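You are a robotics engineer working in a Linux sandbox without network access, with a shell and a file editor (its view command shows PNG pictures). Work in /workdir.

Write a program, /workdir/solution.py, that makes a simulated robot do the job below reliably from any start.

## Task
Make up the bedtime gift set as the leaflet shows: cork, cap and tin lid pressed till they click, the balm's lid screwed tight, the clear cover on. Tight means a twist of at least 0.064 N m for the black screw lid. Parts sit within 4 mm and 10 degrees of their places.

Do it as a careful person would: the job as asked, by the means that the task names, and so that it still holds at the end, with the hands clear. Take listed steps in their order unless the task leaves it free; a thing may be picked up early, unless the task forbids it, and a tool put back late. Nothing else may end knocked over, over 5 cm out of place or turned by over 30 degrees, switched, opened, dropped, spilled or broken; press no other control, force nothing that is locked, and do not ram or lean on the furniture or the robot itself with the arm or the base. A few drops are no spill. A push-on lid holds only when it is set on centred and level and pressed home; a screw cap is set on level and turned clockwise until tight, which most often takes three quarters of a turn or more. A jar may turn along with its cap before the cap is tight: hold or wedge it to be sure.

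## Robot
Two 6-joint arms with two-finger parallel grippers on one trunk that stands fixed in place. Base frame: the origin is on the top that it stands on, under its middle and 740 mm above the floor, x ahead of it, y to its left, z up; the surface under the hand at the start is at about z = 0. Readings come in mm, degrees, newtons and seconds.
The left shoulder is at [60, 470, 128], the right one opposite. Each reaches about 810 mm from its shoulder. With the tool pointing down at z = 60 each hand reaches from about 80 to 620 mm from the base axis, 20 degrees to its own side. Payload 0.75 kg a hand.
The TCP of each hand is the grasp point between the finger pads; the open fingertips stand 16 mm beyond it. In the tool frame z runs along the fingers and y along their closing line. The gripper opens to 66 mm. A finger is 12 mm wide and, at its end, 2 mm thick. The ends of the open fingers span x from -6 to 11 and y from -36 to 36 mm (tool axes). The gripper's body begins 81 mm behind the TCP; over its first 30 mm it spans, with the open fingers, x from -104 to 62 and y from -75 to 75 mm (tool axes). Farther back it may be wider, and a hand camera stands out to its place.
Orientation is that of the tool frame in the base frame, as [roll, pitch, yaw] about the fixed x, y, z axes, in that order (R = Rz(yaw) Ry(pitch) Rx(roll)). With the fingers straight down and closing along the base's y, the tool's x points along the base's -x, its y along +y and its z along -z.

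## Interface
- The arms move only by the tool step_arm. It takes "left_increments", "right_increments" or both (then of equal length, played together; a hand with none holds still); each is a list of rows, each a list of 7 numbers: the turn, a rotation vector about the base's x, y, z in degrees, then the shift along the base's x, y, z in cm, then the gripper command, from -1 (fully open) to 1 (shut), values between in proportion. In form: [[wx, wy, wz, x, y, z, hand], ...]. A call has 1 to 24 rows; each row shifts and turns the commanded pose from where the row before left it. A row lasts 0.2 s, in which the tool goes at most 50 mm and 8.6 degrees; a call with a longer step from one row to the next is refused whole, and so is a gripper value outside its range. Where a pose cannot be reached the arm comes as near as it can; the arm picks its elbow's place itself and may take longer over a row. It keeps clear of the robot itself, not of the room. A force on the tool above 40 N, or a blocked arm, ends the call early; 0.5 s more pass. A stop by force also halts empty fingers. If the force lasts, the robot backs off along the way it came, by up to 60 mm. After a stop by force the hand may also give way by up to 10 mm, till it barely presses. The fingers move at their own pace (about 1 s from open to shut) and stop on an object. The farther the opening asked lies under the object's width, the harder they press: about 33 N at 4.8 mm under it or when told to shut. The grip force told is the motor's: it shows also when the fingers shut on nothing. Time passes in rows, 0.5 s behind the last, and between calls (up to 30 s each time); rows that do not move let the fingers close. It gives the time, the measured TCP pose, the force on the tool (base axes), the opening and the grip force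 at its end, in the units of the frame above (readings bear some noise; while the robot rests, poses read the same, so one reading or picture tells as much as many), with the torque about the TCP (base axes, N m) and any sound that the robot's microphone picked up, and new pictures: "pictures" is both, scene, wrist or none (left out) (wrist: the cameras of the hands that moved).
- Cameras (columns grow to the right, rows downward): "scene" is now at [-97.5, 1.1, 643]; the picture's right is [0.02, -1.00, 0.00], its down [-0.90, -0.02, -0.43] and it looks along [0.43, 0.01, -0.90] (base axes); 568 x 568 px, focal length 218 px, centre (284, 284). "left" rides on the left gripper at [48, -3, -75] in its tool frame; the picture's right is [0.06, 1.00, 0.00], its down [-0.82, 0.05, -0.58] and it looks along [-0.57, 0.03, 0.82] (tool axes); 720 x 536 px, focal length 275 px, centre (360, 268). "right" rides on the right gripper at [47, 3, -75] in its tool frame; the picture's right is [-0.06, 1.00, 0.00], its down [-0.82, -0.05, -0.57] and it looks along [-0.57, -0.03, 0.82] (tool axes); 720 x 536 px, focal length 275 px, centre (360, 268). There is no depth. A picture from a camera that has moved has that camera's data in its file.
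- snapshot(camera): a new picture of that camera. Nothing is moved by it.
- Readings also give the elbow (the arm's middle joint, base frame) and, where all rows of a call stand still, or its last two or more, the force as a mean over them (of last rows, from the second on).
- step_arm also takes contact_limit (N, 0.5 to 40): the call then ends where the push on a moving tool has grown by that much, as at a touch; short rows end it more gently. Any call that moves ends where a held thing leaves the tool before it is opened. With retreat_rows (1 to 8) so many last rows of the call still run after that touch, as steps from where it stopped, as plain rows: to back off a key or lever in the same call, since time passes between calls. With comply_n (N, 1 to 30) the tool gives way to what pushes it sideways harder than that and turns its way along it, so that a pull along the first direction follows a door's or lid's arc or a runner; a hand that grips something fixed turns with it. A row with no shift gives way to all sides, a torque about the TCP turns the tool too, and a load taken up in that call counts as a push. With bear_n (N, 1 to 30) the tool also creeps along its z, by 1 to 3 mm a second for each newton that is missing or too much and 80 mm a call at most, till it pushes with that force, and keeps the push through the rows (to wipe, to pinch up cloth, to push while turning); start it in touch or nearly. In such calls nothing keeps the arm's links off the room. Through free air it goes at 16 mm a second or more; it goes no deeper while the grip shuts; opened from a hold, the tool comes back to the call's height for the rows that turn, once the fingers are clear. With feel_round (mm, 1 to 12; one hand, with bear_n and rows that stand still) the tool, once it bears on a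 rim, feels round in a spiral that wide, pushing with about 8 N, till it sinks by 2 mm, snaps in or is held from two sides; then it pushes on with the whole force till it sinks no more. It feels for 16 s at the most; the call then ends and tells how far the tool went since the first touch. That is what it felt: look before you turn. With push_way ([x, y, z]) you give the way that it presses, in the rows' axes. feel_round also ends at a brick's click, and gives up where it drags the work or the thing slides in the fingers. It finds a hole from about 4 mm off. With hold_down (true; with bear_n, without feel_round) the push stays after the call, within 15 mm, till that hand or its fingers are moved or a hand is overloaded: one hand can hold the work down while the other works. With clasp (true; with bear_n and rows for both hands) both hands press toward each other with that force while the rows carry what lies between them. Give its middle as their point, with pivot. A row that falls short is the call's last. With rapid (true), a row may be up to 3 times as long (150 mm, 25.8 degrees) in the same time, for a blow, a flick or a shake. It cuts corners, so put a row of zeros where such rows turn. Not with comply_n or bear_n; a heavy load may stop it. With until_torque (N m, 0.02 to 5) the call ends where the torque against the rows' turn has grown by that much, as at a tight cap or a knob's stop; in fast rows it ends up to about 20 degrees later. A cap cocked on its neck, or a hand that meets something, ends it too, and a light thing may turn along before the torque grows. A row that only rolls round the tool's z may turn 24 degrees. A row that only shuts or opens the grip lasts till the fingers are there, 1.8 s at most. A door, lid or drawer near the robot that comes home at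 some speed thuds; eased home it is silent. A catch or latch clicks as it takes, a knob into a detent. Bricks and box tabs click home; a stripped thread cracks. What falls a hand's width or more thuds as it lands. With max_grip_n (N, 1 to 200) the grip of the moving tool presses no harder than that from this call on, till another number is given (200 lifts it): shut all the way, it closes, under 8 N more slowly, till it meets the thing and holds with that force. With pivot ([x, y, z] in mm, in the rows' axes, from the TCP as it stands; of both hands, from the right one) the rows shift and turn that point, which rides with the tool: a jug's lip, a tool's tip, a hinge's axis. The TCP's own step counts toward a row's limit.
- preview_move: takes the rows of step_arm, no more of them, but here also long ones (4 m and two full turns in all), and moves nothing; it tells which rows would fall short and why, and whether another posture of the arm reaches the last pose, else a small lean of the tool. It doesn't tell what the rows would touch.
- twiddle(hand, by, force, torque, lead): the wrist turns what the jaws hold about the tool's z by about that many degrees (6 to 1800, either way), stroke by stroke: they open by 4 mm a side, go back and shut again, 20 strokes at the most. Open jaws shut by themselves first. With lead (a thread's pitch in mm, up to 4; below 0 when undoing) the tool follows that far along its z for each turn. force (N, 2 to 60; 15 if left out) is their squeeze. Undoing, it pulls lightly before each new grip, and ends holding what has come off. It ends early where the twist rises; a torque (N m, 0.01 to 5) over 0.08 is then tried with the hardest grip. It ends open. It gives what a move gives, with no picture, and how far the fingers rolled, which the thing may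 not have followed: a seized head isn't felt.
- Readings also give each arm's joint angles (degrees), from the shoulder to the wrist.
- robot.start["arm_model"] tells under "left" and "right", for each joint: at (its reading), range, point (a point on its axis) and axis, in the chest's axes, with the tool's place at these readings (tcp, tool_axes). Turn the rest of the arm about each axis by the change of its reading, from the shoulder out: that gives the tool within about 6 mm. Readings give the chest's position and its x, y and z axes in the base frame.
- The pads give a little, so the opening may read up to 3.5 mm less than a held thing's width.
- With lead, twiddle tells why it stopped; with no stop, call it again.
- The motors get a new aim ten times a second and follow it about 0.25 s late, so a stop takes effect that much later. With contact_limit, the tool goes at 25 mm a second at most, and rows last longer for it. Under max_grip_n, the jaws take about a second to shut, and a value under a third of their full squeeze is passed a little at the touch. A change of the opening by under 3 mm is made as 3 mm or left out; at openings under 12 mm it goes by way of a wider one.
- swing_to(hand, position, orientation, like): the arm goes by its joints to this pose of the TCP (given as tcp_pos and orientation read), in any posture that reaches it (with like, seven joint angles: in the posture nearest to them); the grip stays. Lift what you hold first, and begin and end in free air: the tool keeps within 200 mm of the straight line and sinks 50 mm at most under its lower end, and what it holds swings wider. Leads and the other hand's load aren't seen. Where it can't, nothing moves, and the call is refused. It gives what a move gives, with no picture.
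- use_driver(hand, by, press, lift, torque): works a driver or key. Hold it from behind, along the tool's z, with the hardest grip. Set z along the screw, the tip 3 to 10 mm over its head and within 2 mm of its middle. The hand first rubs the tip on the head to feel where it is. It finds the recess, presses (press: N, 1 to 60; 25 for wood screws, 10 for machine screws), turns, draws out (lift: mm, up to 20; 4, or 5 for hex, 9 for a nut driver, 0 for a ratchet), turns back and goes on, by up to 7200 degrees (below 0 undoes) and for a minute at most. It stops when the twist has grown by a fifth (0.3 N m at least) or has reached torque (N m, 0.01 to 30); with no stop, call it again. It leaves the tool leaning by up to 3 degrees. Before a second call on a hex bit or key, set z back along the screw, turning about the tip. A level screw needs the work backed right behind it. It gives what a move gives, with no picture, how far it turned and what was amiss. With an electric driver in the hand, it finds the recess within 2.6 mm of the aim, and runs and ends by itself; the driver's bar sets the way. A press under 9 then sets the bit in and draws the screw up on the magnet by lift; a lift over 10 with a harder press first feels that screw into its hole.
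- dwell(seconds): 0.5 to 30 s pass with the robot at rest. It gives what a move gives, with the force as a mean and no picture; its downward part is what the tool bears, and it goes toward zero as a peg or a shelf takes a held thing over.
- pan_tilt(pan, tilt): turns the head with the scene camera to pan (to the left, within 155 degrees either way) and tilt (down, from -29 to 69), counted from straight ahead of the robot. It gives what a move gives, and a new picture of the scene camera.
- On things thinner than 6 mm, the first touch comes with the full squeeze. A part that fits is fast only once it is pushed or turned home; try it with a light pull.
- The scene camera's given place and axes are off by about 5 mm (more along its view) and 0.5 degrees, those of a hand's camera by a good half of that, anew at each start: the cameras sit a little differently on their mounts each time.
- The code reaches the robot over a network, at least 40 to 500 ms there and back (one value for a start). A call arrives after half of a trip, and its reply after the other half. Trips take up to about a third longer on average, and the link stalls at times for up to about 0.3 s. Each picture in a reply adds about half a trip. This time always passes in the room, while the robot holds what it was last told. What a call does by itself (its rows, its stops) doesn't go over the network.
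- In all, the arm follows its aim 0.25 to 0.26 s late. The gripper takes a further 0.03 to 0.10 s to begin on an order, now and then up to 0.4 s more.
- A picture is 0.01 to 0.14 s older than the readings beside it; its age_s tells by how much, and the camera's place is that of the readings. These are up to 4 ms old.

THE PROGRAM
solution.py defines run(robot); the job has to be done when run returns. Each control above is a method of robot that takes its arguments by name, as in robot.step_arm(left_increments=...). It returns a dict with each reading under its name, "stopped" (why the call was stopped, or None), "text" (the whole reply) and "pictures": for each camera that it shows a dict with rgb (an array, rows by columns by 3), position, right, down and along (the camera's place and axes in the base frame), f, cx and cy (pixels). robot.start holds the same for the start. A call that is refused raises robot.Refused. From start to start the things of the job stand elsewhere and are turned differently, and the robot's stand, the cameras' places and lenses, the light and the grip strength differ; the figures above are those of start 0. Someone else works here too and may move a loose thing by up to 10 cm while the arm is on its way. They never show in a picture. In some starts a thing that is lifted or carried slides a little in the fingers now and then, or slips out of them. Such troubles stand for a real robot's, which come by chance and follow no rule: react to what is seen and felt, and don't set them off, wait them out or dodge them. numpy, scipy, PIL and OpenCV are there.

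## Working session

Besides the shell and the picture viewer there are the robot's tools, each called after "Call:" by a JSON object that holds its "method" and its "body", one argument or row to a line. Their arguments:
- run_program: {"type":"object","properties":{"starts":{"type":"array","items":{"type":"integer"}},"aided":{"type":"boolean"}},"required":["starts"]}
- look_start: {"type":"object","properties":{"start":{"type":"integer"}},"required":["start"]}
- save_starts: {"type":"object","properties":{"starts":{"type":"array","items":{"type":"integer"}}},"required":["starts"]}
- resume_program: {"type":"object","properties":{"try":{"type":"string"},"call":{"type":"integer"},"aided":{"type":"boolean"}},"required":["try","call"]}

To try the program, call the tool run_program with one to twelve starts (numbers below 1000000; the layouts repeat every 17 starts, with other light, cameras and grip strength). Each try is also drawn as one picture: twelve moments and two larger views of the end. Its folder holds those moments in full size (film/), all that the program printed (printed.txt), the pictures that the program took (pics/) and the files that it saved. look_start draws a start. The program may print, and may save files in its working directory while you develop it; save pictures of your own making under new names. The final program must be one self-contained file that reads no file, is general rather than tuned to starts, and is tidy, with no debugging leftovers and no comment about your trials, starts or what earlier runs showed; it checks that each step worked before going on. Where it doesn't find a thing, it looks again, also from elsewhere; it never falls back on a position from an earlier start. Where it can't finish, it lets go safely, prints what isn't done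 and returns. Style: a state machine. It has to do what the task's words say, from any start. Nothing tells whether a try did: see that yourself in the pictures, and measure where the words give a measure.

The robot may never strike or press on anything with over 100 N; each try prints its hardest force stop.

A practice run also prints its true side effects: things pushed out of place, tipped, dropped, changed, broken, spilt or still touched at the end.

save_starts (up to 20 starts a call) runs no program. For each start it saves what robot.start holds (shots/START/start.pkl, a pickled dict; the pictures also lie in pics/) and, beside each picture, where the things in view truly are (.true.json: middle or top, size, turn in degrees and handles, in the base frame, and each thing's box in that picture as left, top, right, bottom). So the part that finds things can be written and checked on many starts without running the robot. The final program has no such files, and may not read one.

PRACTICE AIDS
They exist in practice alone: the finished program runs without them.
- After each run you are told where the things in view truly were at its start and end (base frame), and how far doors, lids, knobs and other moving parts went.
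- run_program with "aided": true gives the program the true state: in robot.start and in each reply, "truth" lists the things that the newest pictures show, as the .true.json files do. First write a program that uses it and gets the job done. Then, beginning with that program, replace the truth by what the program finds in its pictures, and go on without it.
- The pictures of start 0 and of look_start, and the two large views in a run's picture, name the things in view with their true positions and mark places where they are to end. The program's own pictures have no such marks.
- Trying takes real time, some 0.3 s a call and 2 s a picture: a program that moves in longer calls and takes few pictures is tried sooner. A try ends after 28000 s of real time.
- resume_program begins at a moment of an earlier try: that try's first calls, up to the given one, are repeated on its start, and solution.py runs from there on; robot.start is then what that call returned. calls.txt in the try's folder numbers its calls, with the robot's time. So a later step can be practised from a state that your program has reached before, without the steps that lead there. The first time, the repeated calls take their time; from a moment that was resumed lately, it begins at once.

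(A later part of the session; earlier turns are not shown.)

Call:
{"method": "run_program", "body": {
  "starts": [132,133,134,135,136,137,138,139,140,141,142,143]
}}

```text
start 132: the program ran to its end; ended at 740 s after 294 calls; force stops 0; side effects: none; picture: runs/034_start132/film.png
truly, at the start (base frame, mm): purple gift box base middle [263.0, 58.0, 17.0], turned -76.0 degrees; pink foam insert middle [245.0, 347.0, 22.0], turned -89.0 degrees; bath salts jar middle [438.0, -460.0, 44.0], turned -92.0 degrees; pillow mist bottle middle [441.0, -375.0, 57.0], turned -92.0 degrees; travel candle tin middle [439.0, -295.0, 36.0], turned -92.0 degrees; purple roll-on oil middle [303.0, -461.0, 47.0], turned -92.0 degrees; green roll-on oil middle [374.0, -283.0, 47.0], turned -92.0 degrees; square balm jar middle [372.0, -413.0, 35.0], turned -84.0 degrees; teal tea caddy middle [372.0, -346.0, 42.0], turned -97.0 degrees; clear gift cover middle [413.0, 351.0, 73.0], turned -89.0 degrees; cork stopper middle [239.0, -454.0, 22.0], turned 88.0 degrees; white spray cap middle [242.0, -339.0, 25.0], turned 88.0 degrees; copper tin lid middle [309.0, -286.0, 18.0], turned 88.0 degrees; black screw lid middle [301.0, -386.0, 19.0], turned 88.0 degrees; gift goods board middle [341.0, -372.0, 6.0], turned -92.0 degrees; gift set leaflet middle [574.0, -14.0, 133.0], turned -90.0 degrees
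truly, at the end (base frame, mm): purple gift box base middle [257.0, 61.0, 17.0], turned -77.0 degrees; pink foam insert middle [256.0, 61.0, 16.0], turned -76.0 degrees; bath salts jar middle [272.0, 132.0, 38.0], turned -78.0 degrees; pillow mist bottle middle [289.0, 71.0, 51.0], turned -78.0 degrees; travel candle tin middle [300.0, 7.0, 30.0], turned -77.0 degrees; purple roll-on oil middle [203.0, 127.0, 41.0], turned -77.0 degrees; green roll-on oil middle [213.0, 85.0, 41.0], turned -77.0 degrees; square balm jar middle [227.0, 35.0, 29.0], turned -76.0 degrees; teal tea caddy middle [240.0, -18.0, 36.0], turned -77.0 degrees; clear gift cover middle [258.0, 60.0, 67.0], turned -77.0 degrees; cork stopper middle [272.0, 132.0, 73.0], turned -139.0 degrees; white spray cap middle [289.0, 71.0, 88.0], turned 135.0 degrees; copper tin lid middle [300.0, 7.0, 52.0], turned 71.0 degrees; black screw lid middle [227.0, 35.0, 49.0], turned -17.0 degrees; gift goods board middle [341.0, -372.0, 6.0], turned -92.0 degrees; gift packaging board middle [333.0, 349.0, 6.0], turned -89.0 degrees
The gift set is made up.

start 133: the program ran to its end; ended at 786 s after 278 calls; force stops 0; side effects: none; picture: runs/034_start133/film.png
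truly, at the start (base frame, mm): purple gift box base middle [259.0, -85.0, 17.0], turned -87.0 degrees; pink foam insert middle [219.0, 280.0, 22.0], turned -102.0 degrees; bath salts jar middle [416.0, -475.0, 44.0], turned -97.0 degrees; pillow mist bottle middle [427.0, -391.0, 57.0], turned -97.0 degrees; travel candle tin middle [432.0, -311.0, 36.0], turned -97.0 degrees; purple roll-on oil middle [282.0, -463.0, 47.0], turned -97.0 degrees; green roll-on oil middle [369.0, -293.0, 47.0], turned -97.0 degrees; square balm jar middle [354.0, -422.0, 35.0], turned -89.0 degrees; teal tea caddy middle [361.0, -355.0, 42.0], turned -103.0 degrees; clear gift cover middle [384.0, 245.0, 73.0], turned -102.0 degrees; cork stopper middle [218.0, -450.0, 22.0], turned 83.0 degrees; white spray cap middle [232.0, -336.0, 25.0], turned 83.0 degrees; copper tin lid middle [304.0, -289.0, 18.0], turned 83.0 degrees; black screw lid middle [286.0, -388.0, 19.0], turned 83.0 degrees; gift goods board middle [328.0, -378.0, 6.0], turned -97.0 degrees; gift set leaflet middle [600.0, -30.0, 133.0], turned -90.0 degrees
truly, at the end (base frame, mm): purple gift box base middle [258.0, -86.0, 17.0], turned -87.0 degrees; pink foam insert middle [257.0, -87.0, 16.0], turned -87.0 degrees; bath salts jar middle [284.0, -19.0, 38.0], turned -86.0 degrees; pillow mist bottle middle [291.0, -82.0, 51.0], turned -87.0 degrees; travel candle tin middle [291.0, -148.0, 30.0], turned -87.0 degrees; purple roll-on oil middle [216.0, -13.0, 41.0], turned -86.0 degrees; green roll-on oil middle [218.0, -56.0, 41.0], turned -86.0 degrees; square balm jar middle [223.0, -108.0, 29.0], turned -89.0 degrees; teal tea caddy middle [227.0, -161.0, 36.0], turned -87.0 degrees; clear gift cover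 middle [259.0, -86.0, 67.0], turned -87.0 degrees; cork stopper middle [284.0, -19.0, 73.0], turned 139.0 degrees; white spray cap middle [291.0, -82.0, 88.0], turned 111.0 degrees; copper tin lid middle [291.0, -148.0, 52.0], turned 94.0 degrees; black screw lid middle [223.0, -108.0, 49.0], turned -73.0 degrees; gift goods board middle [328.0, -378.0, 6.0], turned -97.0 degrees; gift packaging board middle [305.0, 261.0, 6.0], turned -102.0 degrees
The gift set is made up.

start 134: the program ran to its end; ended at 709 s after 276 calls; force stops 0; side effects: none; picture: runs/034_start134/film.png
truly, at the start (base frame, mm): purple gift box base middle [248.0, -80.0, 17.0], turned -107.0 degrees; pink foam insert middle [232.0, 236.0, 22.0], turned -89.0 degrees; bath salts jar middle [428.0, -475.0, 44.0], turned -91.0 degrees; pillow mist bottle middle [431.0, -390.0, 57.0], turned -91.0 degrees; travel candle tin middle [428.0, -310.0, 36.0], turned -91.0 degrees; purple roll-on oil middle [293.0, -476.0, 47.0], turned -91.0 degrees; green roll-on oil middle [363.0, -298.0, 47.0], turned -91.0 degrees; square balm jar middle [362.0, -428.0, 35.0], turned -83.0 degrees; teal tea caddy middle [361.0, -361.0, 42.0], turned -97.0 degrees; clear gift cover middle [400.0, 240.0, 73.0], turned -89.0 degrees; cork stopper middle [229.0, -470.0, 22.0], turned 89.0 degrees; white spray cap middle [231.0, -355.0, 25.0], turned 89.0 degrees; copper tin lid middle [298.0, -301.0, 18.0], turned 89.0 degrees; black screw lid middle [290.0, -401.0, 19.0], turned 89.0 degrees; gift goods board middle [331.0, -387.0, 6.0], turned -91.0 degrees; gift packaging board middle [320.0, 238.0, 6.0], turned -89.0 degrees
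truly, at the end (base frame, mm): purple gift box base middle [246.0, -80.0, 17.0], turned -108.0 degrees; pink foam insert middle [246.0, -80.0, 16.0], turned -108.0 degrees; bath salts jar middle [296.0, -27.0, 38.0], turned -108.0 degrees; pillow mist bottle middle [279.0, -89.0, 51.0], turned -108.0 degrees; travel candle tin middle [256.0, -149.0, 30.0], turned -108.0 degrees; purple roll-on oil middle [236.0, 3.0, 41.0], turned -108.0 degrees; green roll-on oil middle [222.0, -38.0, 41.0], turned -108.0 degrees; square balm jar middle [207.0, -87.0, 29.0], turned -111.0 degrees; teal tea caddy middle [189.0, -139.0, 36.0], turned -108.0 degrees; clear gift cover middle [247.0, -82.0, 67.0], turned -108.0 degrees; cork stopper middle [296.0, -27.0, 73.0], turned -77.0 degrees; white spray cap middle [279.0, -89.0, 88.0], turned 110.0 degrees; copper tin lid middle [256.0, -149.0, 52.0], turned 146.0 degrees; black screw lid middle [207.0, -87.0, 49.0], turned -21.0 degrees; gift goods board middle [331.0, -387.0, 6.0], turned -91.0 degrees; gift packaging board middle [320.0, 238.0, 6.0], turned -89.0 degrees
The gift set is made up.

start 135: the program ran to its end; ended at 723 s after 286 calls; force stops 0; side effects: none; picture: runs/034_start135/film.png
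truly, at the start (base frame, mm): purple gift box base middle [316.0, -60.0, 17.0], turned -67.0 degrees; pink foam insert middle [232.0, 265.0, 22.0], turned -89.0 degrees; bath salts jar middle [432.0, -476.0, 44.0], turned -94.0 degrees; pillow mist bottle middle [438.0, -391.0, 57.0], turned -94.0 degrees; travel candle tin middle [439.0, -311.0, 36.0], turned -94.0 degrees; purple roll-on oil middle [297.0, -472.0, 47.0], turned -94.0 degrees; green roll-on oil middle [374.0, -296.0, 47.0], turned -94.0 degrees; square balm jar middle [368.0, -426.0, 35.0], turned -86.0 degrees; teal tea caddy middle [370.0, -359.0, 42.0], turned -99.0 degrees; clear gift cover middle [400.0, 268.0, 73.0], turned -89.0 degrees; cork stopper middle [233.0, -462.0, 22.0], turned 86.0 degrees; white spray cap middle [241.0, -347.0, 25.0], turned 86.0 degrees; copper tin lid middle [309.0, -297.0, 18.0], turned 86.0 degrees; black screw lid middle [297.0, -396.0, 19.0], turned 86.0 degrees; gift goods board middle [338.0, -384.0, 6.0], turned -94.0 degrees; gift packaging board middle [320.0, 266.0, 6.0], turned -89.0 degrees
truly, at the end (base frame, mm): purple gift box base middle [314.0, -63.0, 17.0], turned -67.0 degrees; pink foam insert middle [313.0, -64.0, 16.0], turned -67.0 degrees; bath salts jar middle [317.0, 10.0, 38.0], turned -69.0 degrees; pillow mist bottle middle [344.0, -48.0, 51.0], turned -67.0 degrees; travel candle tin middle [365.0, -110.0, 30.0], turned -67.0 degrees; purple roll-on oil middle [249.0, -8.0, 41.0], turned -66.0 degrees; green roll-on oil middle [265.0, -48.0, 41.0], turned -67.0 degrees; square balm jar middle [288.0, -94.0, 29.0], turned -69.0 degrees; teal tea caddy middle [309.0, -143.0, 36.0], turned -67.0 degrees; clear gift cover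 middle [316.0, -64.0, 67.0], turned -67.0 degrees; cork stopper middle [317.0, 10.0, 73.0], turned 152.0 degrees; white spray cap middle [344.0, -48.0, 88.0], turned 114.0 degrees; copper tin lid middle [365.0, -110.0, 52.0], turned 113.0 degrees; black screw lid middle [288.0, -94.0, 49.0], turned -39.0 degrees; gift goods board middle [338.0, -384.0, 6.0], turned -94.0 degrees; gift packaging board middle [320.0, 266.0, 6.0], turned -89.0 degrees
grasp: the salts jar is not between the fingers
The gift set is made up.

start 136: the program ran to its end; ended at 0 s after 0 calls; force stops 0; side effects: none; picture: runs/034_start136/film.png
truly, at the start (base frame, mm): purple gift box base middle [304.0, -73.0, 17.0], turned -82.0 degrees; pink foam insert middle [242.0, 387.0, 22.0], turned -108.0 degrees; bath salts jar middle [410.0, -458.0, 44.0], turned -99.0 degrees; pillow mist bottle middle [424.0, -374.0, 57.0], turned -99.0 degrees; travel candle tin middle [432.0, -294.0, 36.0], turned -99.0 degrees; purple roll-on oil middle [276.0, -441.0, 47.0], turned -99.0 degrees; green roll-on oil middle [369.0, -274.0, 47.0], turned -99.0 degrees; square balm jar middle [350.0, -402.0, 35.0], turned -91.0 degrees; teal tea caddy middle [359.0, -336.0, 42.0], turned -105.0 degrees; clear gift cover middle [401.0, 334.0, 73.0], turned -108.0 degrees; cork stopper middle [212.0, -425.0, 22.0], turned 81.0 degrees; white spray cap middle [231.0, -312.0, 25.0], turned 81.0 degrees; copper tin lid middle [304.0, -268.0, 18.0], turned 81.0 degrees; black screw lid middle [283.0, -366.0, 19.0], turned 81.0 degrees; gift goods board middle [325.0, -358.0, 6.0], turned -99.0 degrees; gift set leaflet middle [604.0, -33.0, 133.0], turned -90.0 degrees
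truly, at the end (base frame, mm): purple gift box base middle [304.0, -73.0, 17.0], turned -82.0 degrees; pink foam insert middle [242.0, 387.0, 22.0], turned -108.0 degrees; bath salts jar middle [410.0, -458.0, 44.0], turned -99.0 degrees; pillow mist bottle middle [424.0, -374.0, 57.0], turned -99.0 degrees; travel candle tin middle [432.0, -294.0, 36.0], turned -99.0 degrees; purple roll-on oil middle [276.0, -441.0, 47.0], turned -99.0 degrees; green roll-on oil middle [369.0, -274.0, 47.0], turned -99.0 degrees; square balm jar middle [350.0, -402.0, 35.0], turned -91.0 degrees; teal tea caddy middle [359.0, -336.0, 42.0], turned -105.0 degrees; clear gift cover middle [401.0, 334.0, 73.0], turned -108.0 degrees; cork stopper middle [212.0, -425.0, 22.0], turned 81.0 degrees; white spray cap middle [231.0, -312.0, 25.0], turned 81.0 degrees; copper tin lid middle [304.0, -268.0, 18.0], turned 81.0 degrees; black screw lid middle [283.0, -366.0, 19.0], turned 81.0 degrees; gift goods board middle [325.0, -358.0, 6.0], turned -99.0 degrees; gift set leaflet middle [604.0, -33.0, 133.0], turned -90.0 degrees
survey: the left arm cannot reach where it has to go
survey: the left arm cannot reach where it has to go
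survey: the left arm cannot reach where it has to go
survey: the left arm cannot reach where it has to go
survey: the left arm cannot reach where it has to go
survey: the left arm cannot reach where it has to go
survey: the left arm cannot reach where it has to go
finish: the left arm cannot reach where it has to go
finish: the left arm cannot reach where it has to go
finish: the left arm cannot reach where it has to go
finish: the left arm cannot reach where it has to go
finish: the left arm cannot reach where it has to go
Not done: foam, salts jar, mist bottle, candle tin, tin lid, spray cap, cork, balm jar, tea caddy, screw lid, green roll-on, purple roll-on, cover

start 137: the program ran to its end; ended at 690 s after 259 calls; force stops 0; side effects: none; picture: runs/034_start137/film.png
truly, at the start (base frame, mm): purple gift box base middle [303.0, 37.0, 17.0], turned -108.0 degrees; pink foam insert middle [238.0, 341.0, 22.0], turned -96.0 degrees; bath salts jar middle [433.0, -424.0, 44.0], turned -83.0 degrees; pillow mist bottle middle [423.0, -339.0, 57.0], turned -83.0 degrees; travel candle tin middle [409.0, -261.0, 36.0], turned -83.0 degrees; purple roll-on oil middle [300.0, -445.0, 47.0], turned -83.0 degrees; green roll-on oil middle [343.0, -258.0, 47.0], turned -83.0 degrees; square balm jar middle [360.0, -387.0, 35.0], turned -75.0 degrees; teal tea caddy middle [351.0, -321.0, 42.0], turned -89.0 degrees; clear gift cover middle [405.0, 324.0, 73.0], turned -96.0 degrees; cork stopper middle [235.0, -447.0, 22.0], turned 97.0 degrees; white spray cap middle [221.0, -333.0, 25.0], turned 97.0 degrees; copper tin lid middle [279.0, -271.0, 18.0], turned 97.0 degrees; black screw lid middle [286.0, -371.0, 19.0], turned 97.0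 degrees; gift set leaflet middle [593.0, -53.0, 133.0], turned -90.0 degrees; gift goods board middle [324.0, -351.0, 6.0], turned -83.0 degrees
truly, at the end (base frame, mm): purple gift box base middle [296.0, 36.0, 17.0], turned -111.0 degrees; pink foam insert middle [297.0, 35.0, 16.0], turned -111.0 degrees; bath salts jar middle [350.0, 86.0, 38.0], turned -108.0 degrees; pillow mist bottle middle [329.0, 26.0, 51.0], turned -111.0 degrees; travel candle tin middle [303.0, -35.0, 30.0], turned -113.0 degrees; purple roll-on oil middle [300.0, -445.0, 47.0], turned -83.0 degrees; green roll-on oil middle [343.0, -258.0, 47.0], turned -83.0 degrees; square balm jar middle [360.0, -387.0, 35.0], turned -75.0 degrees; teal tea caddy middle [351.0, -321.0, 42.0], turned -89.0 degrees; clear gift cover middle [405.0, 324.0, 73.0], turned -96.0 degrees; cork stopper middle [350.0, 84.0, 78.0], turned -141.0 degrees; white spray cap middle [329.0, 26.0, 88.0], turned 106.0 degrees; copper tin lid middle [303.0, -35.0, 52.0], turned 129.0 degrees; black screw lid middle [286.0, -371.0, 19.0], turned 97.0 degrees; gift goods board middle [324.0, -351.0, 6.0], turned -83.0 degrees; gift packaging board middle [325.0, 332.0, 6.0], turned -96.0 degrees
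insert: the cork does not go into its place
inspect: the cork does not sit in its place
approach: the cork is not to be seen
approach: the cork is not to be seen
Not done: cork, balm jar, tea caddy, screw lid, green roll-on, purple roll-on, cover

start 138: the program ran to its end; ended at 688 s after 292 calls; force stops 0; side effects: none; picture: runs/034_start138/film.png
truly, at the start (base frame, mm): purple gift box base middle [291.0, -63.0, 17.0], turned -96.0 degrees; pink foam insert middle [235.0, 236.0, 22.0], turned -90.0 degrees; bath salts jar middle [443.0, -425.0, 44.0], turned -84.0 degrees; pillow mist bottle middle [435.0, -341.0, 57.0], turned -84.0 degrees; travel candle tin middle [422.0, -262.0, 36.0], turned -84.0 degrees; purple roll-on oil middle [309.0, -444.0, 47.0], turned -84.0 degrees; green roll-on oil middle [356.0, -258.0, 47.0], turned -84.0 degrees; square balm jar middle [371.0, -387.0, 35.0], turned -76.0 degrees; teal tea caddy middle [362.0, -321.0, 42.0], turned -90.0 degrees; clear gift cover middle [403.0, 236.0, 73.0], turned -90.0 degrees; cork stopper middle [244.0, -445.0, 22.0], turned 96.0 degrees; white spray cap middle [233.0, -331.0, 25.0], turned 96.0 degrees; copper tin lid middle [292.0, -269.0, 18.0], turned 96.0 degrees; black screw lid middle [297.0, -369.0, 19.0], turned 96.0 degrees; gift goods board middle [335.0, -351.0, 6.0], turned -84.0 degrees; gift packaging board middle [323.0, 236.0, 6.0], turned -90.0 degrees
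truly, at the end (base frame, mm): purple gift box base middle [288.0, -62.0, 17.0], turned -96.0 degrees; pink foam insert middle [288.0, -62.0, 16.0], turned -96.0 degrees; bath salts jar middle [325.0, 1.0, 38.0], turned -96.0 degrees; pillow mist bottle middle [322.0, -63.0, 51.0], turned -97.0 degrees; travel candle tin middle [310.0, -128.0, 30.0], turned -89.0 degrees; purple roll-on oil middle [260.0, 19.0, 41.0], turned -92.0 degrees; green roll-on oil middle [256.0, -26.0, 41.0], turned -96.0 degrees; square balm jar middle [251.0, -77.0, 29.0], turned -97.0 degrees; teal tea caddy middle [245.0, -131.0, 36.0], turned -96.0 degrees; clear gift cover middle [289.0, -64.0, 67.0], turned -96.0 degrees; cork stopper middle [325.0, 1.0, 73.0], turned 144.0 degrees; white spray cap middle [322.0, -63.0, 88.0], turned 116.0 degrees; copper tin lid middle [310.0, -128.0, 52.0], turned 129.0 degrees; black screw lid middle [251.0, -77.0, 49.0], turned -23.0 degrees; gift goods board middle [335.0, -351.0, 6.0], turned -84.0 degrees; gift packaging board middle [323.0, 236.0, 6.0], turned -90.0 degrees
The candle tin has slid in the fingers; it is taken anew.
grasp: the candle tin is not between the fingers
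The gift set is made up.

start 139: the program ran to its end; ended at 761 s after 321 calls; force stops 0; side effects: none; picture: runs/034_start139/film.png
truly, at the start (base frame, mm): purple gift box base middle [294.0, -63.0, 17.0], turned -69.0 degrees; pink foam insert middle [201.0, 244.0, 22.0], turned -87.0 degrees; bath salts jar middle [429.0, -433.0, 44.0], turned -87.0 degrees; pillow mist bottle middle [425.0, -348.0, 57.0], turned -87.0 degrees; travel candle tin middle [417.0, -269.0, 36.0], turned -87.0 degrees; purple roll-on oil middle [294.0, -444.0, 47.0], turned -87.0 degrees; green roll-on oil middle [351.0, -262.0, 47.0], turned -87.0 degrees; square balm jar middle [359.0, -391.0, 35.0], turned -79.0 degrees; teal tea caddy middle [354.0, -325.0, 42.0], turned -93.0 degrees; clear gift cover middle [369.0, 254.0, 73.0], turned -87.0 degrees; cork stopper middle [229.0, -442.0, 22.0], turned 93.0 degrees; white spray cap middle [224.0, -327.0, 25.0], turned 93.0 degrees; copper tin lid middle [286.0, -270.0, 18.0], turned 93.0 degrees; black screw lid middle [286.0, -370.0, 19.0], turned 93.0 degrees; gift goods board middle [325.0, -353.0, 6.0], turned -87.0 degrees; gift packaging board middle [289.0, 249.0, 6.0], turned -87.0 degrees
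truly, at the end (base frame, mm): purple gift box base middle [292.0, -64.0, 17.0], turned -67.0 degrees; pink foam insert middle [293.0, -63.0, 16.0], turned -67.0 degrees; bath salts jar middle [295.0, 9.0, 38.0], turned -69.0 degrees; pillow mist bottle middle [323.0, -49.0, 51.0], turned -67.0 degrees; travel candle tin middle [344.0, -110.0, 30.0], turned -68.0 degrees; purple roll-on oil middle [229.0, -7.0, 41.0], turned -63.0 degrees; green roll-on oil middle [246.0, -47.0, 41.0], turned -67.0 degrees; square balm jar middle [268.0, -95.0, 29.0], turned -68.0 degrees; teal tea caddy middle [288.0, -144.0, 36.0], turned -67.0 degrees; clear gift cover middle [293.0, -65.0, 67.0], turned -67.0 degrees; cork stopper middle [295.0, 9.0, 73.0], turned 157.0 degrees; white spray cap middle [323.0, -49.0, 88.0], turned 97.0 degrees; copper tin lid middle [344.0, -110.0, 52.0], turned 112.0 degrees; black screw lid middle [268.0, -95.0, 49.0], turned -24.0 degrees; gift goods board middle [325.0, -353.0, 6.0], turned -87.0 degrees; gift packaging board middle [289.0, 249.0, 6.0], turned -87.0 degrees
The gift set is made up.

start 140: the program ran to its end; ended at 667 s after 272 calls; force stops 0; side effects: none; picture: runs/034_start140/film.png
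truly, at the start (base frame, mm): purple gift box base middle [317.0, 28.0, 17.0], turned -95.0 degrees; pink foam insert middle [275.0, 328.0, 22.0], turned -92.0 degrees; bath salts jar middle [431.0, -456.0, 44.0], turned -95.0 degrees; pillow mist bottle middle [438.0, -371.0, 57.0], turned -95.0 degrees; travel candle tin middle [439.0, -291.0, 36.0], turned -95.0 degrees; purple roll-on oil middle [296.0, -449.0, 47.0], turned -95.0 degrees; green roll-on oil middle [376.0, -276.0, 47.0], turned -95.0 degrees; square balm jar middle [367.0, -405.0, 35.0], turned -87.0 degrees; teal tea caddy middle [370.0, -338.0, 42.0], turned -100.0 degrees; clear gift cover middle [443.0, 323.0, 73.0], turned -92.0 degrees; cork stopper middle [231.0, -439.0, 22.0], turned 85.0 degrees; white spray cap middle [241.0, -324.0, 25.0], turned 85.0 degrees; copper tin lid middle [310.0, -275.0, 18.0], turned 85.0 degrees; black screw lid middle [297.0, -374.0, 19.0], turned 85.0 degrees; gift goods board middle [338.0, -363.0, 6.0], turned -95.0 degrees; gift set leaflet middle [600.0, -30.0, 133.0], turned -90.0 degrees
truly, at the end (base frame, mm): purple gift box base middle [310.0, 27.0, 17.0], turned -98.0 degrees; pink foam insert middle [310.0, 26.0, 16.0], turned -98.0 degrees; bath salts jar middle [349.0, 88.0, 38.0], turned -97.0 degrees; pillow mist bottle middle [344.0, 24.0, 51.0], turned -97.0 degrees; travel candle tin middle [331.0, -40.0, 30.0], turned -97.0 degrees; purple roll-on oil middle [283.0, 107.0, 41.0], turned -89.0 degrees; green roll-on oil middle [278.0, 64.0, 41.0], turned -100.0 degrees; square balm jar middle [272.0, 12.0, 29.0], turned -98.0 degrees; teal tea caddy middle [265.0, -41.0, 36.0], turned -98.0 degrees; clear gift cover middle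 [309.0, 26.0, 67.0], turned -97.0 degrees; cork stopper middle [349.0, 88.0, 73.0], turned -156.0 degrees; white spray cap middle [344.0, 24.0, 88.0], turned 101.0 degrees; copper tin lid middle [331.0, -40.0, 52.0], turned 83.0 degrees; black screw lid middle [272.0, 12.0, 49.0], turned -69.0 degrees; gift goods board middle [338.0, -363.0, 6.0], turned -95.0 degrees; gift packaging board middle [363.0, 325.0, 6.0], turned -92.0 degrees
The gift set is made up.

start 141: the program ran to its end; ended at 735 s after 283 calls; force stops 0; side effects: none; picture: runs/034_start141/film.png
truly, at the start (base frame, mm): purple gift box base middle [284.0, -62.0, 17.0], turned -71.0 degrees; pink foam insert middle [220.0, 294.0, 22.0], turned -103.0 degrees; bath salts jar middle [439.0, -452.0, 44.0], turned -90.0 degrees; pillow mist bottle middle [440.0, -367.0, 57.0], turned -90.0 degrees; travel candle tin middle [435.0, -287.0, 36.0], turned -90.0 degrees; purple roll-on oil middle [304.0, -456.0, 47.0], turned -90.0 degrees; green roll-on oil middle [370.0, -276.0, 47.0], turned -90.0 degrees; square balm jar middle [371.0, -406.0, 35.0], turned -82.0 degrees; teal tea caddy middle [370.0, -339.0, 42.0], turned -96.0 degrees; clear gift cover middle [384.0, 256.0, 73.0], turned -103.0 degrees; cork stopper middle [239.0, -451.0, 22.0], turned 90.0 degrees; white spray cap middle [240.0, -336.0, 25.0], turned 90.0 degrees; copper tin lid middle [305.0, -281.0, 18.0], turned 90.0 degrees; black screw lid middle [300.0, -381.0, 19.0], turned 90.0 degrees; gift set leaflet middle [600.0, -30.0, 133.0], turned -90.0 degrees; gift packaging board middle [306.0, 274.0, 6.0], turned -103.0 degrees
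truly, at the end (base frame, mm): purple gift box base middle [281.0, -63.0, 17.0], turned -74.0 degrees; pink foam insert middle [281.0, -64.0, 16.0], turned -74.0 degrees; bath salts jar middle [294.0, 9.0, 38.0], turned -74.0 degrees; pillow mist bottle middle [313.0, -53.0, 51.0], turned -73.0 degrees; travel candle tin middle [327.0, -116.0, 30.0], turned -75.0 degrees; purple roll-on oil middle [224.0, -1.0, 41.0], turned -74.0 degrees; green roll-on oil middle [236.0, -42.0, 41.0], turned -74.0 degrees; square balm jar middle [252.0, -92.0, 29.0], turned -77.0 degrees; teal tea caddy middle [266.0, -143.0, 36.0], turned -74.0 degrees; clear gift cover middle [281.0, -65.0, 67.0], turned -75.0 degrees; cork stopper middle [294.0, 9.0, 73.0], turned 155.0 degrees; white spray cap middle [313.0, -53.0, 88.0], turned 121.0 degrees; copper tin lid middle [327.0, -116.0, 52.0], turned 105.0 degrees; black screw lid middle [252.0, -92.0, 49.0], turned -32.0 degrees; gift goods board middle [340.0, -366.0, 6.0], turned -90.0 degrees; gift packaging board middle [306.0, 274.0, 6.0], turned -103.0 degrees
The gift set is made up.

start 142: the program ran to its end; ended at 746 s after 284 calls; force stops 0; side effects: none; picture: runs/034_start142/film.png
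truly, at the start (base frame, mm): purple gift box base middle [305.0, -43.0, 17.0], turned -96.0 degrees; pink foam insert middle [223.0, 301.0, 22.0], turned -99.0 degrees; bath salts jar middle [445.0, -455.0, 44.0], turned -86.0 degrees; pillow mist bottle middle [439.0, -370.0, 57.0], turned -86.0 degrees; travel candle tin middle [429.0, -290.0, 36.0], turned -86.0 degrees; purple roll-on oil middle [311.0, -469.0, 47.0], turned -86.0 degrees; green roll-on oil middle [363.0, -285.0, 47.0], turned -86.0 degrees; square balm jar middle [374.0, -414.0, 35.0], turned -78.0 degrees; teal tea caddy middle [368.0, -347.0, 42.0], turned -92.0 degrees; clear gift cover middle [389.0, 275.0, 73.0], turned -99.0 degrees; cork stopper middle [246.0, -468.0, 22.0], turned 94.0 degrees; white spray cap middle [238.0, -353.0, 25.0], turned 94.0 degrees; copper tin lid middle [299.0, -294.0, 18.0], turned 94.0 degrees; black screw lid middle [301.0, -394.0, 19.0], turned 94.0 degrees; gift goods board middle [340.0, -376.0, 6.0], turned -86.0 degrees; gift set leaflet middle [600.0, -30.0, 133.0], turned -90.0 degrees
truly, at the end (base frame, mm): purple gift box base middle [303.0, -44.0, 17.0], turned -95.0 degrees; pink foam insert middle [303.0, -45.0, 16.0], turned -96.0 degrees; bath salts jar middle [340.0, 18.0, 38.0], turned -97.0 degrees; pillow mist bottle middle [336.0, -46.0, 51.0], turned -96.0 degrees; travel candle tin middle [327.0, -110.0, 30.0], turned -95.0 degrees; purple roll-on oil middle [274.0, 34.0, 41.0], turned -98.0 degrees; green roll-on oil middle [270.0, -8.0, 41.0], turned -96.0 degrees; square balm jar middle [265.0, -59.0, 29.0], turned -96.0 degrees; teal tea caddy middle [262.0, -114.0, 36.0], turned -95.0 degrees; clear gift cover middle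 [301.0, -45.0, 67.0], turned -95.0 degrees; cork stopper middle [340.0, 18.0, 73.0], turned 155.0 degrees; white spray cap middle [336.0, -46.0, 88.0], turned 116.0 degrees; copper tin lid middle [327.0, -110.0, 52.0], turned 145.0 degrees; black screw lid middle [265.0, -59.0, 49.0], turned -21.0 degrees; gift goods board middle [340.0, -376.0, 6.0], turned -86.0 degrees; gift packaging board middle [310.0, 287.0, 6.0], turned -99.0 degrees
The gift set is made up.

start 143: the program ran to its end; ended at 656 s after 275 calls; force stops 0; side effects: none; picture: runs/034_start143/film.png
truly, at the start (base frame, mm): purple gift box base middle [261.0, -52.0, 17.0], turned -73.0 degrees; pink foam insert middle [208.0, 261.0, 22.0], turned -85.0 degrees; bath salts jar middle [418.0, -460.0, 44.0], turned -91.0 degrees; pillow mist bottle middle [419.0, -375.0, 57.0], turned -91.0 degrees; travel candle tin middle [416.0, -295.0, 36.0], turned -91.0 degrees; purple roll-on oil middle [283.0, -464.0, 47.0], turned -91.0 degrees; green roll-on oil middle [351.0, -284.0, 47.0], turned -91.0 degrees; square balm jar middle [351.0, -414.0, 35.0], turned -83.0 degrees; teal tea caddy middle [350.0, -347.0, 42.0], turned -96.0 degrees; clear gift cover middle [375.0, 275.0, 73.0], turned -85.0 degrees; cork stopper middle [218.0, -458.0, 22.0], turned 89.0 degrees; white spray cap middle [220.0, -343.0, 25.0], turned 89.0 degrees; copper tin lid middle [286.0, -289.0, 18.0], turned 89.0 degrees; black screw lid middle [279.0, -388.0, 19.0], turned 89.0 degrees; gift goods board middle [319.0, -374.0, 6.0], turned -91.0 degrees; gift set leaflet middle [592.0, -16.0, 133.0], turned -88.0 degrees
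truly, at the end (base frame, mm): purple gift box base middle [260.0, -54.0, 17.0], turned -74.0 degrees; pink foam insert middle [261.0, -55.0, 16.0], turned -74.0 degrees; bath salts jar middle [272.0, 18.0, 38.0], turned -68.0 degrees; pillow mist bottle middle [292.0, -43.0, 51.0], turned -73.0 degrees; travel candle tin middle [306.0, -106.0, 30.0], turned -74.0 degrees; purple roll-on oil middle [206.0, 9.0, 41.0], turned -74.0 degrees; green roll-on oil middle [217.0, -32.0, 41.0], turned -73.0 degrees; square balm jar middle [232.0, -82.0, 29.0], turned -77.0 degrees; teal tea caddy middle [245.0, -134.0, 36.0], turned -74.0 degrees; clear gift cover middle [258.0, -56.0, 67.0], turned -74.0 degrees; cork stopper middle [272.0, 18.0, 73.0], turned 98.0 degrees; white spray cap middle [292.0, -43.0, 88.0], turned 107.0 degrees; copper tin lid middle [306.0, -106.0, 52.0], turned 92.0 degrees; black screw lid middle [232.0, -82.0, 49.0], turned -32.0 degrees; gift goods board middle [319.0, -374.0, 6.0], turned -91.0 degrees; gift packaging board middle [295.0, 268.0, 6.0], turned -85.0 degrees
The gift set is made up.
```

Call:
{"method": "save_starts", "body": {
  "starts": [136,137]
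}}

```text
shots/136: start.pkl, pics/000_scene.true.json, pics/000_right.true.json, pics/000_left.true.json
shots/137: start.pkl, pics/000_scene.true.json, pics/000_right.true.json, pics/000_left.true.json
```

```bash
cd /workdir && cat src/h_plan.py
```

```text
# ---------------------------------------------------------------- choosing grips and ways

PAD = 2.3  # the middle of the finger pads, along the tool's x
TRUNK = 75  # how far a leaning hand keeps from the robot's middle
ALL_ROUND = range(-180, 180, 15)
SQUARE = (0, 90, 180, -90)


class Fit:
    """Where a part belongs, and how it is held on its way there.

    It ends at place on its host, which it first meets entry mm above that. The fingers close on
    the point, depth mm beyond the TCP, with at most force newtons; widths gives the part's width for
    each yaw that the hand may have. closure names the state that makes a lid fast. way lists heights
    over the place, each with the part's shift along its x and its tilt about its y there.
    """

    def __init__(self, host, place, entry, point, widths, depth=10.0, force=HARDEST, closure=None,
                 way=((0, 0, 0),)):
        self.host, self.place, self.entry = host, shift(*place), entry
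        self.point, self.depth, self.force = point, depth, force
        self.widths = widths if isinstance(widths, dict) else dict.fromkeys(ALL_ROUND, widths)
        self.soft, self.closure, self.way = force < HARDEST, closure, np.array(way)

    def sidestep(self, height):
        aside, tilt = (np.interp(height, self.way[:, 0], column) for column in self.way.T[1:])
        return shift(aside, 0, 0) @ turn("y", tilt)


def in_foam(name, height, widths):
    return Fit("foam", (*HOLES[name], 0), FOAM_TOP, (0, 0, height), widths)


def on_top(host, place, entry, height, width, closure="press", **options):
    return Fit(host, (0, 0, place), entry, (0, 0, height), width, 12.5, closure=closure, **options)


# The leaflet's steps, in their order.
FITS = {
    # Its near edge goes in first and is drawn against the wall, which squares it.
    "foam": Fit("box", (0, 0, FLOOR), BOX_TOP - FLOOR + 9, (32.5, 31.5, 10.5), {2.5: 24.7, -177.5: 24.7},
                force=12, way=((0, -3, 0), (15, -4, -3), (27, -3, -8), (30, 4, -8))),
    "salts jar": in_foam("salts jar", 36, 42),
    "mist bottle": in_foam("mist bottle", 48, 32),
    "candle tin": in_foam("candle tin", 32, 50),
    "tin lid": on_top("candle tin", 40, 8, 7.5, 52),
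    "spray cap": on_top("mist bottle", 70, 12.3, 13, 25),
    "cork": on_top("salts jar", 56.7, 7.3, 14, 35, force=11),
    "balm jar": in_foam("balm jar", 31, dict.fromkeys(SQUARE, 36)),
    "tea caddy": in_foam("tea caddy", 42, {0: 28, 180: 28, 90: 40, -90: 40}),
    "screw lid": on_top("balm jar", 37.2, 7.3, 7.5, 34, "screw"),
    "green roll-on": in_foam("green roll-on", 52, 21.5),
    "purple roll-on": in_foam("purple roll-on", 52, 21.5),
    "cover": Fit("box", (0, 0, FLOOR), BOX_TOP - FLOOR, (0, 0, 110.5), {90: 20, -90: 20}),
}


def raised(pose, height):
    return shift(0, 0, height) @ pose


def underside(shape):
    """Points that stand for the shape when it is carried over other things."""
    low, high = shape.corners.min(0), shape.corners.max(0)
    if shape.radius < 40:
        return shape.corners
    return np.array([(x, y, 0) for x in np.linspace(low[0], high[0], 9)
                     for y in np.linspace(low[1], high[1], 13)])


class Plan:
    """How a part is taken.

    hold is the hand's pose on the part, with the fingers closing on the point. spin is the part's yaw
    in its place. A part that is in the way or has fallen over is taken to the spot instead; stood tells
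    that it is set back on its foot there.
    """

    def __init__(self, arm, part, hold, point, width, spin=0.0, spot=None, stood=False):
        self.arm, self.part, self.hold, self.point, self.width = arm, part, hold, point, width
        self.spin, self.spot, self.stood = spin, spot, stood
        self.opening = opening_for(width)


def opening_for(width):
    return min(width + 17, WIDEST)


def tried(shunned, arm, hold):
    """How often about this hold has gone wrong."""
    return sum(plan.arm is arm and norm(motion(hold, plan.hold)[3:]) < 0.3 for plan in shunned)


def plan_transfer(world, arm, part, shunned, spot=None):
    """This arm's best way to bring the part to its place, or to the spot; None if there is none."""
    fit = FITS[part.name]
    terrain = world.terrain(part)
    seat = world.parts[fit.host].pose() @ fit.place if spot is None else spot
    turning = fit.closure == "screw"
    options = []
    for yaw, width in fit.widths.items():
        for lean in (0,) if turning else (0, 7, 14, 21, 28, 35, -7, -14, -21, -28):
            hold = (upright(*fit.point, yaw) @ turn("y", -lean) @ DOWN
                    @ shift(0 if turning else -PAD, 0, -fit.depth))
            pick = part.pose() @ hold
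            at_pick = terrain.room(apply(pick, hand_points(opening_for(width))))
            if not at_pick or arm.chain.stretch(raised(pick, 90)) > 0.985:
                continue
            failures = tried(shunned, arm, hold)
            for spin in wrap(np.arange(0, 360, part.shape.period or 15)) if spot is None else (0,):
                place = seat @ turn("z", spin) @ hold
                stretch = arm.chain.stretch(raised(place, min(fit.entry, 28) + 40))
                at_place = stretch < 0.985 and terrain.room(apply(place, hand_points(width + 8)))
                if at_place:
                    label_astray = (fit.host == "foam") * (5 * (spin != 0) + abs(spin) / 45)
                    cost = (abs(lean) / 7 + 12 / at_pick + 12 / at_place + 60 * max(0, stretch - 0.94)
                            + 0.7 * (awkward(arm, pick) + awkward(arm, place)) + label_astray + 3 * failures)
                    options.append((cost, pick, place, Plan(arm, part, hold, fit.point, width, spin, spot)))
    for _, pick, place, plan in sorted(options, key=lambda option: option[0])[:80]:
        if all(arm.solve(pose, margin=10) is not None for pose in (pick, place)):
            note("plan", arm.side, part.name, "cost", _, "yaw", yaw_of(pick @ DOWN), yaw_of(place @ DOWN), "lean", tilt_of(pick @ DOWN), "spin", plan.spin, "stretch", arm.chain.stretch(place))  #D
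            return plan
    return None


def plan_clearing(world, arm, crowded, shunned):
    """A way to set one of the crowded part's neighbours farther off; None if there is none."""
    def apart(position):
        return norm(position[:2] - crowded.pose()[:2, 3])

    near = [part for part in world.present() if part.name in FITS and part is not crowded and not part.parent
            and part.shape.lying is None and part.shape.radius < 50 and apart(part.pose()[:, 3]) < 115]
    for part in sorted(near, key=lambda p: apart(p.pose()[:, 3]) - p.shape.height / 2):
        spots = [spot for spot in world.free_spots(world.terrain(part), 40) if apart(spot) > 140]
        for spot in sorted(spots, key=lambda at: norm(at - part.pose()[:3, 3]))[:9:2]:
            plan = plan_transfer(world, arm, part, shunned, upright(*spot, yaw_of(part.pose())))
            if plan:
                return plan
    return None


def plan_righting(world, arm, part, shunned):
    """A way to take a fallen part aslant and stand it on a free spot; None if there is none.

    If the hand cannot lean far enough where the part lies, the plan first lays it where the hand can:
    taken by its sides wherever they are free, or else by its ends.
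    """
    terrain, lying = world.terrain(part), part.shape.lying
    neck, (length, width, _) = apply(lying, FITS[part.name].point), np.ptp(part.shape.corners, axis=0)
    spots = sorted(world.free_spots(terrain, part.shape.radius), key=lambda at: norm(at - arm.chain.shoulder))
    spots = [upright(*spot, facing) for spot in spots[:48:2] for facing in range(0, 360, 30)]

    def hold_at(point, yaw, lean):
        return upright(*point, yaw) @ turn("y", lean) @ DOWN @ shift(-PAD, 0, -12)

    def strain(pose, across):
        """Grows with a tight place and a twisted wrist; infinite where the hand cannot go."""
        points = apply(pose, hand_points(opening_for(across)))
        room = terrain.room(points) * (np.linalg.norm(points[:, :2], axis=1).min() > TRUNK)
        q = arm.solve(pose, margin=10) if room and arm.chain.stretch(raised(pose, 120)) < 0.985 else None
        if q is None or q[4] < 0.35 or abs(q[3]) > 1.1:
            return np.inf
        return 12 / room + 3 * abs(q[3]) + abs(q[ROLL]) / 3

    def best(point, across, holds, stood):
        options = []
        for hold in (hold_at(point, yaw, lean) for yaw, lean in holds):
            at_pick = strain(part.pose() @ hold, across) + 3 * tried(shunned, arm, hold)
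            for spot in spots if at_pick < np.inf else ():
                cost = at_pick + strain(spot @ inv(lying) @ hold if stood else spot @ hold, across)
                options.append((cost, Plan(arm, part, hold, point, across, spot=spot, stood=stood)))
        cost, plan = min(options, key=lambda option: option[0], default=(np.inf, None))
        if cost < np.inf: note("righting", arm.side, stood, cost, point, across, deg6(gap(plan.spot, np.eye(4))), tilt_of(plan.hold @ DOWN), np.degrees(arm.solve(part.pose() @ plan.hold)), np.degrees(arm.solve(plan.spot @ (inv(lying) if stood else np.eye(4)) @ plan.hold)))  #D
        return plan if cost < np.inf else None

    plan = best(neck, width, [(yaw, sign * lean) for yaw, sign in ((0, 1), (180, -1)) for lean in (30, 38, 46)], True)
    if not plan:
        ease = [strain(spot @ hold_at(neck, 180, -38), width) for spot in spots]
        spots = [spot for spot, cost in zip(spots, ease) if cost < max(4, min(ease) + 1)]
    grips = [(x, width, (0, 180)) for x in (neck[0], 0, -neck[0])] + [(0, length, (90, -90))]
    for x, across, yaws in grips:
        if not plan and across < WIDEST - 5:
            plan = best((x, 0, neck[2]), across, [(yaw, lean) for yaw in yaws for lean in range(-45, 46, 15)], False)
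    return plan


def awkward(arm, pose):
    """0 with the hand's camera on the side of the shoulder, 2 with it on the far side."""
    out = pose[:2, 3] - arm.chain.shoulder[:2]
    return 1 + pose[:2, 0] @ out / norm(out) / max(norm(pose[:2, 0]), 0.3)


def overlook(arm, spot, height):
    """A pose from which the hand's camera sees that spot."""
    x, y = out = np.asarray(spot[:2]) - arm.chain.shoulder[:2]
    at = arm.chain.shoulder[:2] + out * np.clip(norm(out), 230, 540) / norm(out)
    return within_reach(arm, upright(*at, height, np.degrees(np.arctan2(y, x))) @ DOWN)


def within_reach(arm, pose):
    """The pose, with the fingers leaning outward if the arm is too short otherwise."""
    out = np.r_[pose[:2, 3] - arm.chain.shoulder[:2], 0]
    lean = np.r_[0, 0, 0, np.cross(out, (0, 0, 1)) / norm(out) * np.radians(2)]
    for _ in range(25):
        if arm.chain.stretch(pose) < 0.988:
            break
        pose = nudge(pose, lean)
    return pose


def route(world, arm, goal):
    """Poses that lead up, over everything in the way and down to the goal."""
    start, end = arm.pose(), arm.solve(goal)
    if end is None:
        raise Trouble(f"the {arm.side} arm cannot reach where it has to go")
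    first, last = (q + arm.joints.error_at(q) for q in (arm.q, end))
    way = gap(goal, start)
    turned = max(norm(way[3:]), abs((last - first)[[0, 5]] @ (1, -1)) if abs(last[5] - first[5]) > 2 else 0)
    count = int(max(norm(way[:2]) / 36, np.degrees(turned) / 7)) + 1
    shares = np.array([0] + eased(count))
    poses = [frame(arm.chain.forward(first + (last - first) * s)[0][:3, :3], start[:3, 3] + way[:3] * s)
             for s in shares]
    points = hand_points(round(max(arm.width, arm.opening)))
    if arm.load:
        points = np.vstack([points, apply(arm.load.value, underside(arm.load.shape))])
    terrain = world.terrain(arm.load)
    needed = np.array([p[2, 3] + max(0, 16 - terrain.headroom(apply(p, points), 18)) for p in poses])
    heights = np.minimum(np.maximum.accumulate(needed), np.maximum.accumulate(needed[::-1])[::-1])
    padded = np.pad(heights, 1, mode="edge")
    heights = np.maximum(heights, np.maximum(padded[:-2], padded[2:]) - 12)
    heights = np.max(heights[:, None] - 30 * np.abs(np.subtract.outer(*[np.arange(len(poses))] * 2)), axis=0)
    over = [within_reach(arm, raised(p, h - p[2, 3])) for p, h in zip(poses, heights)]
    up = arm.line(start, over[0], 22) if heights[0] > start[2, 3] + 2 else []
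    down = arm.line(over[-1], goal, 22) if heights[-1] > goal[2, 3] + 2 else [goal]
    return up + over[1:] + down
```

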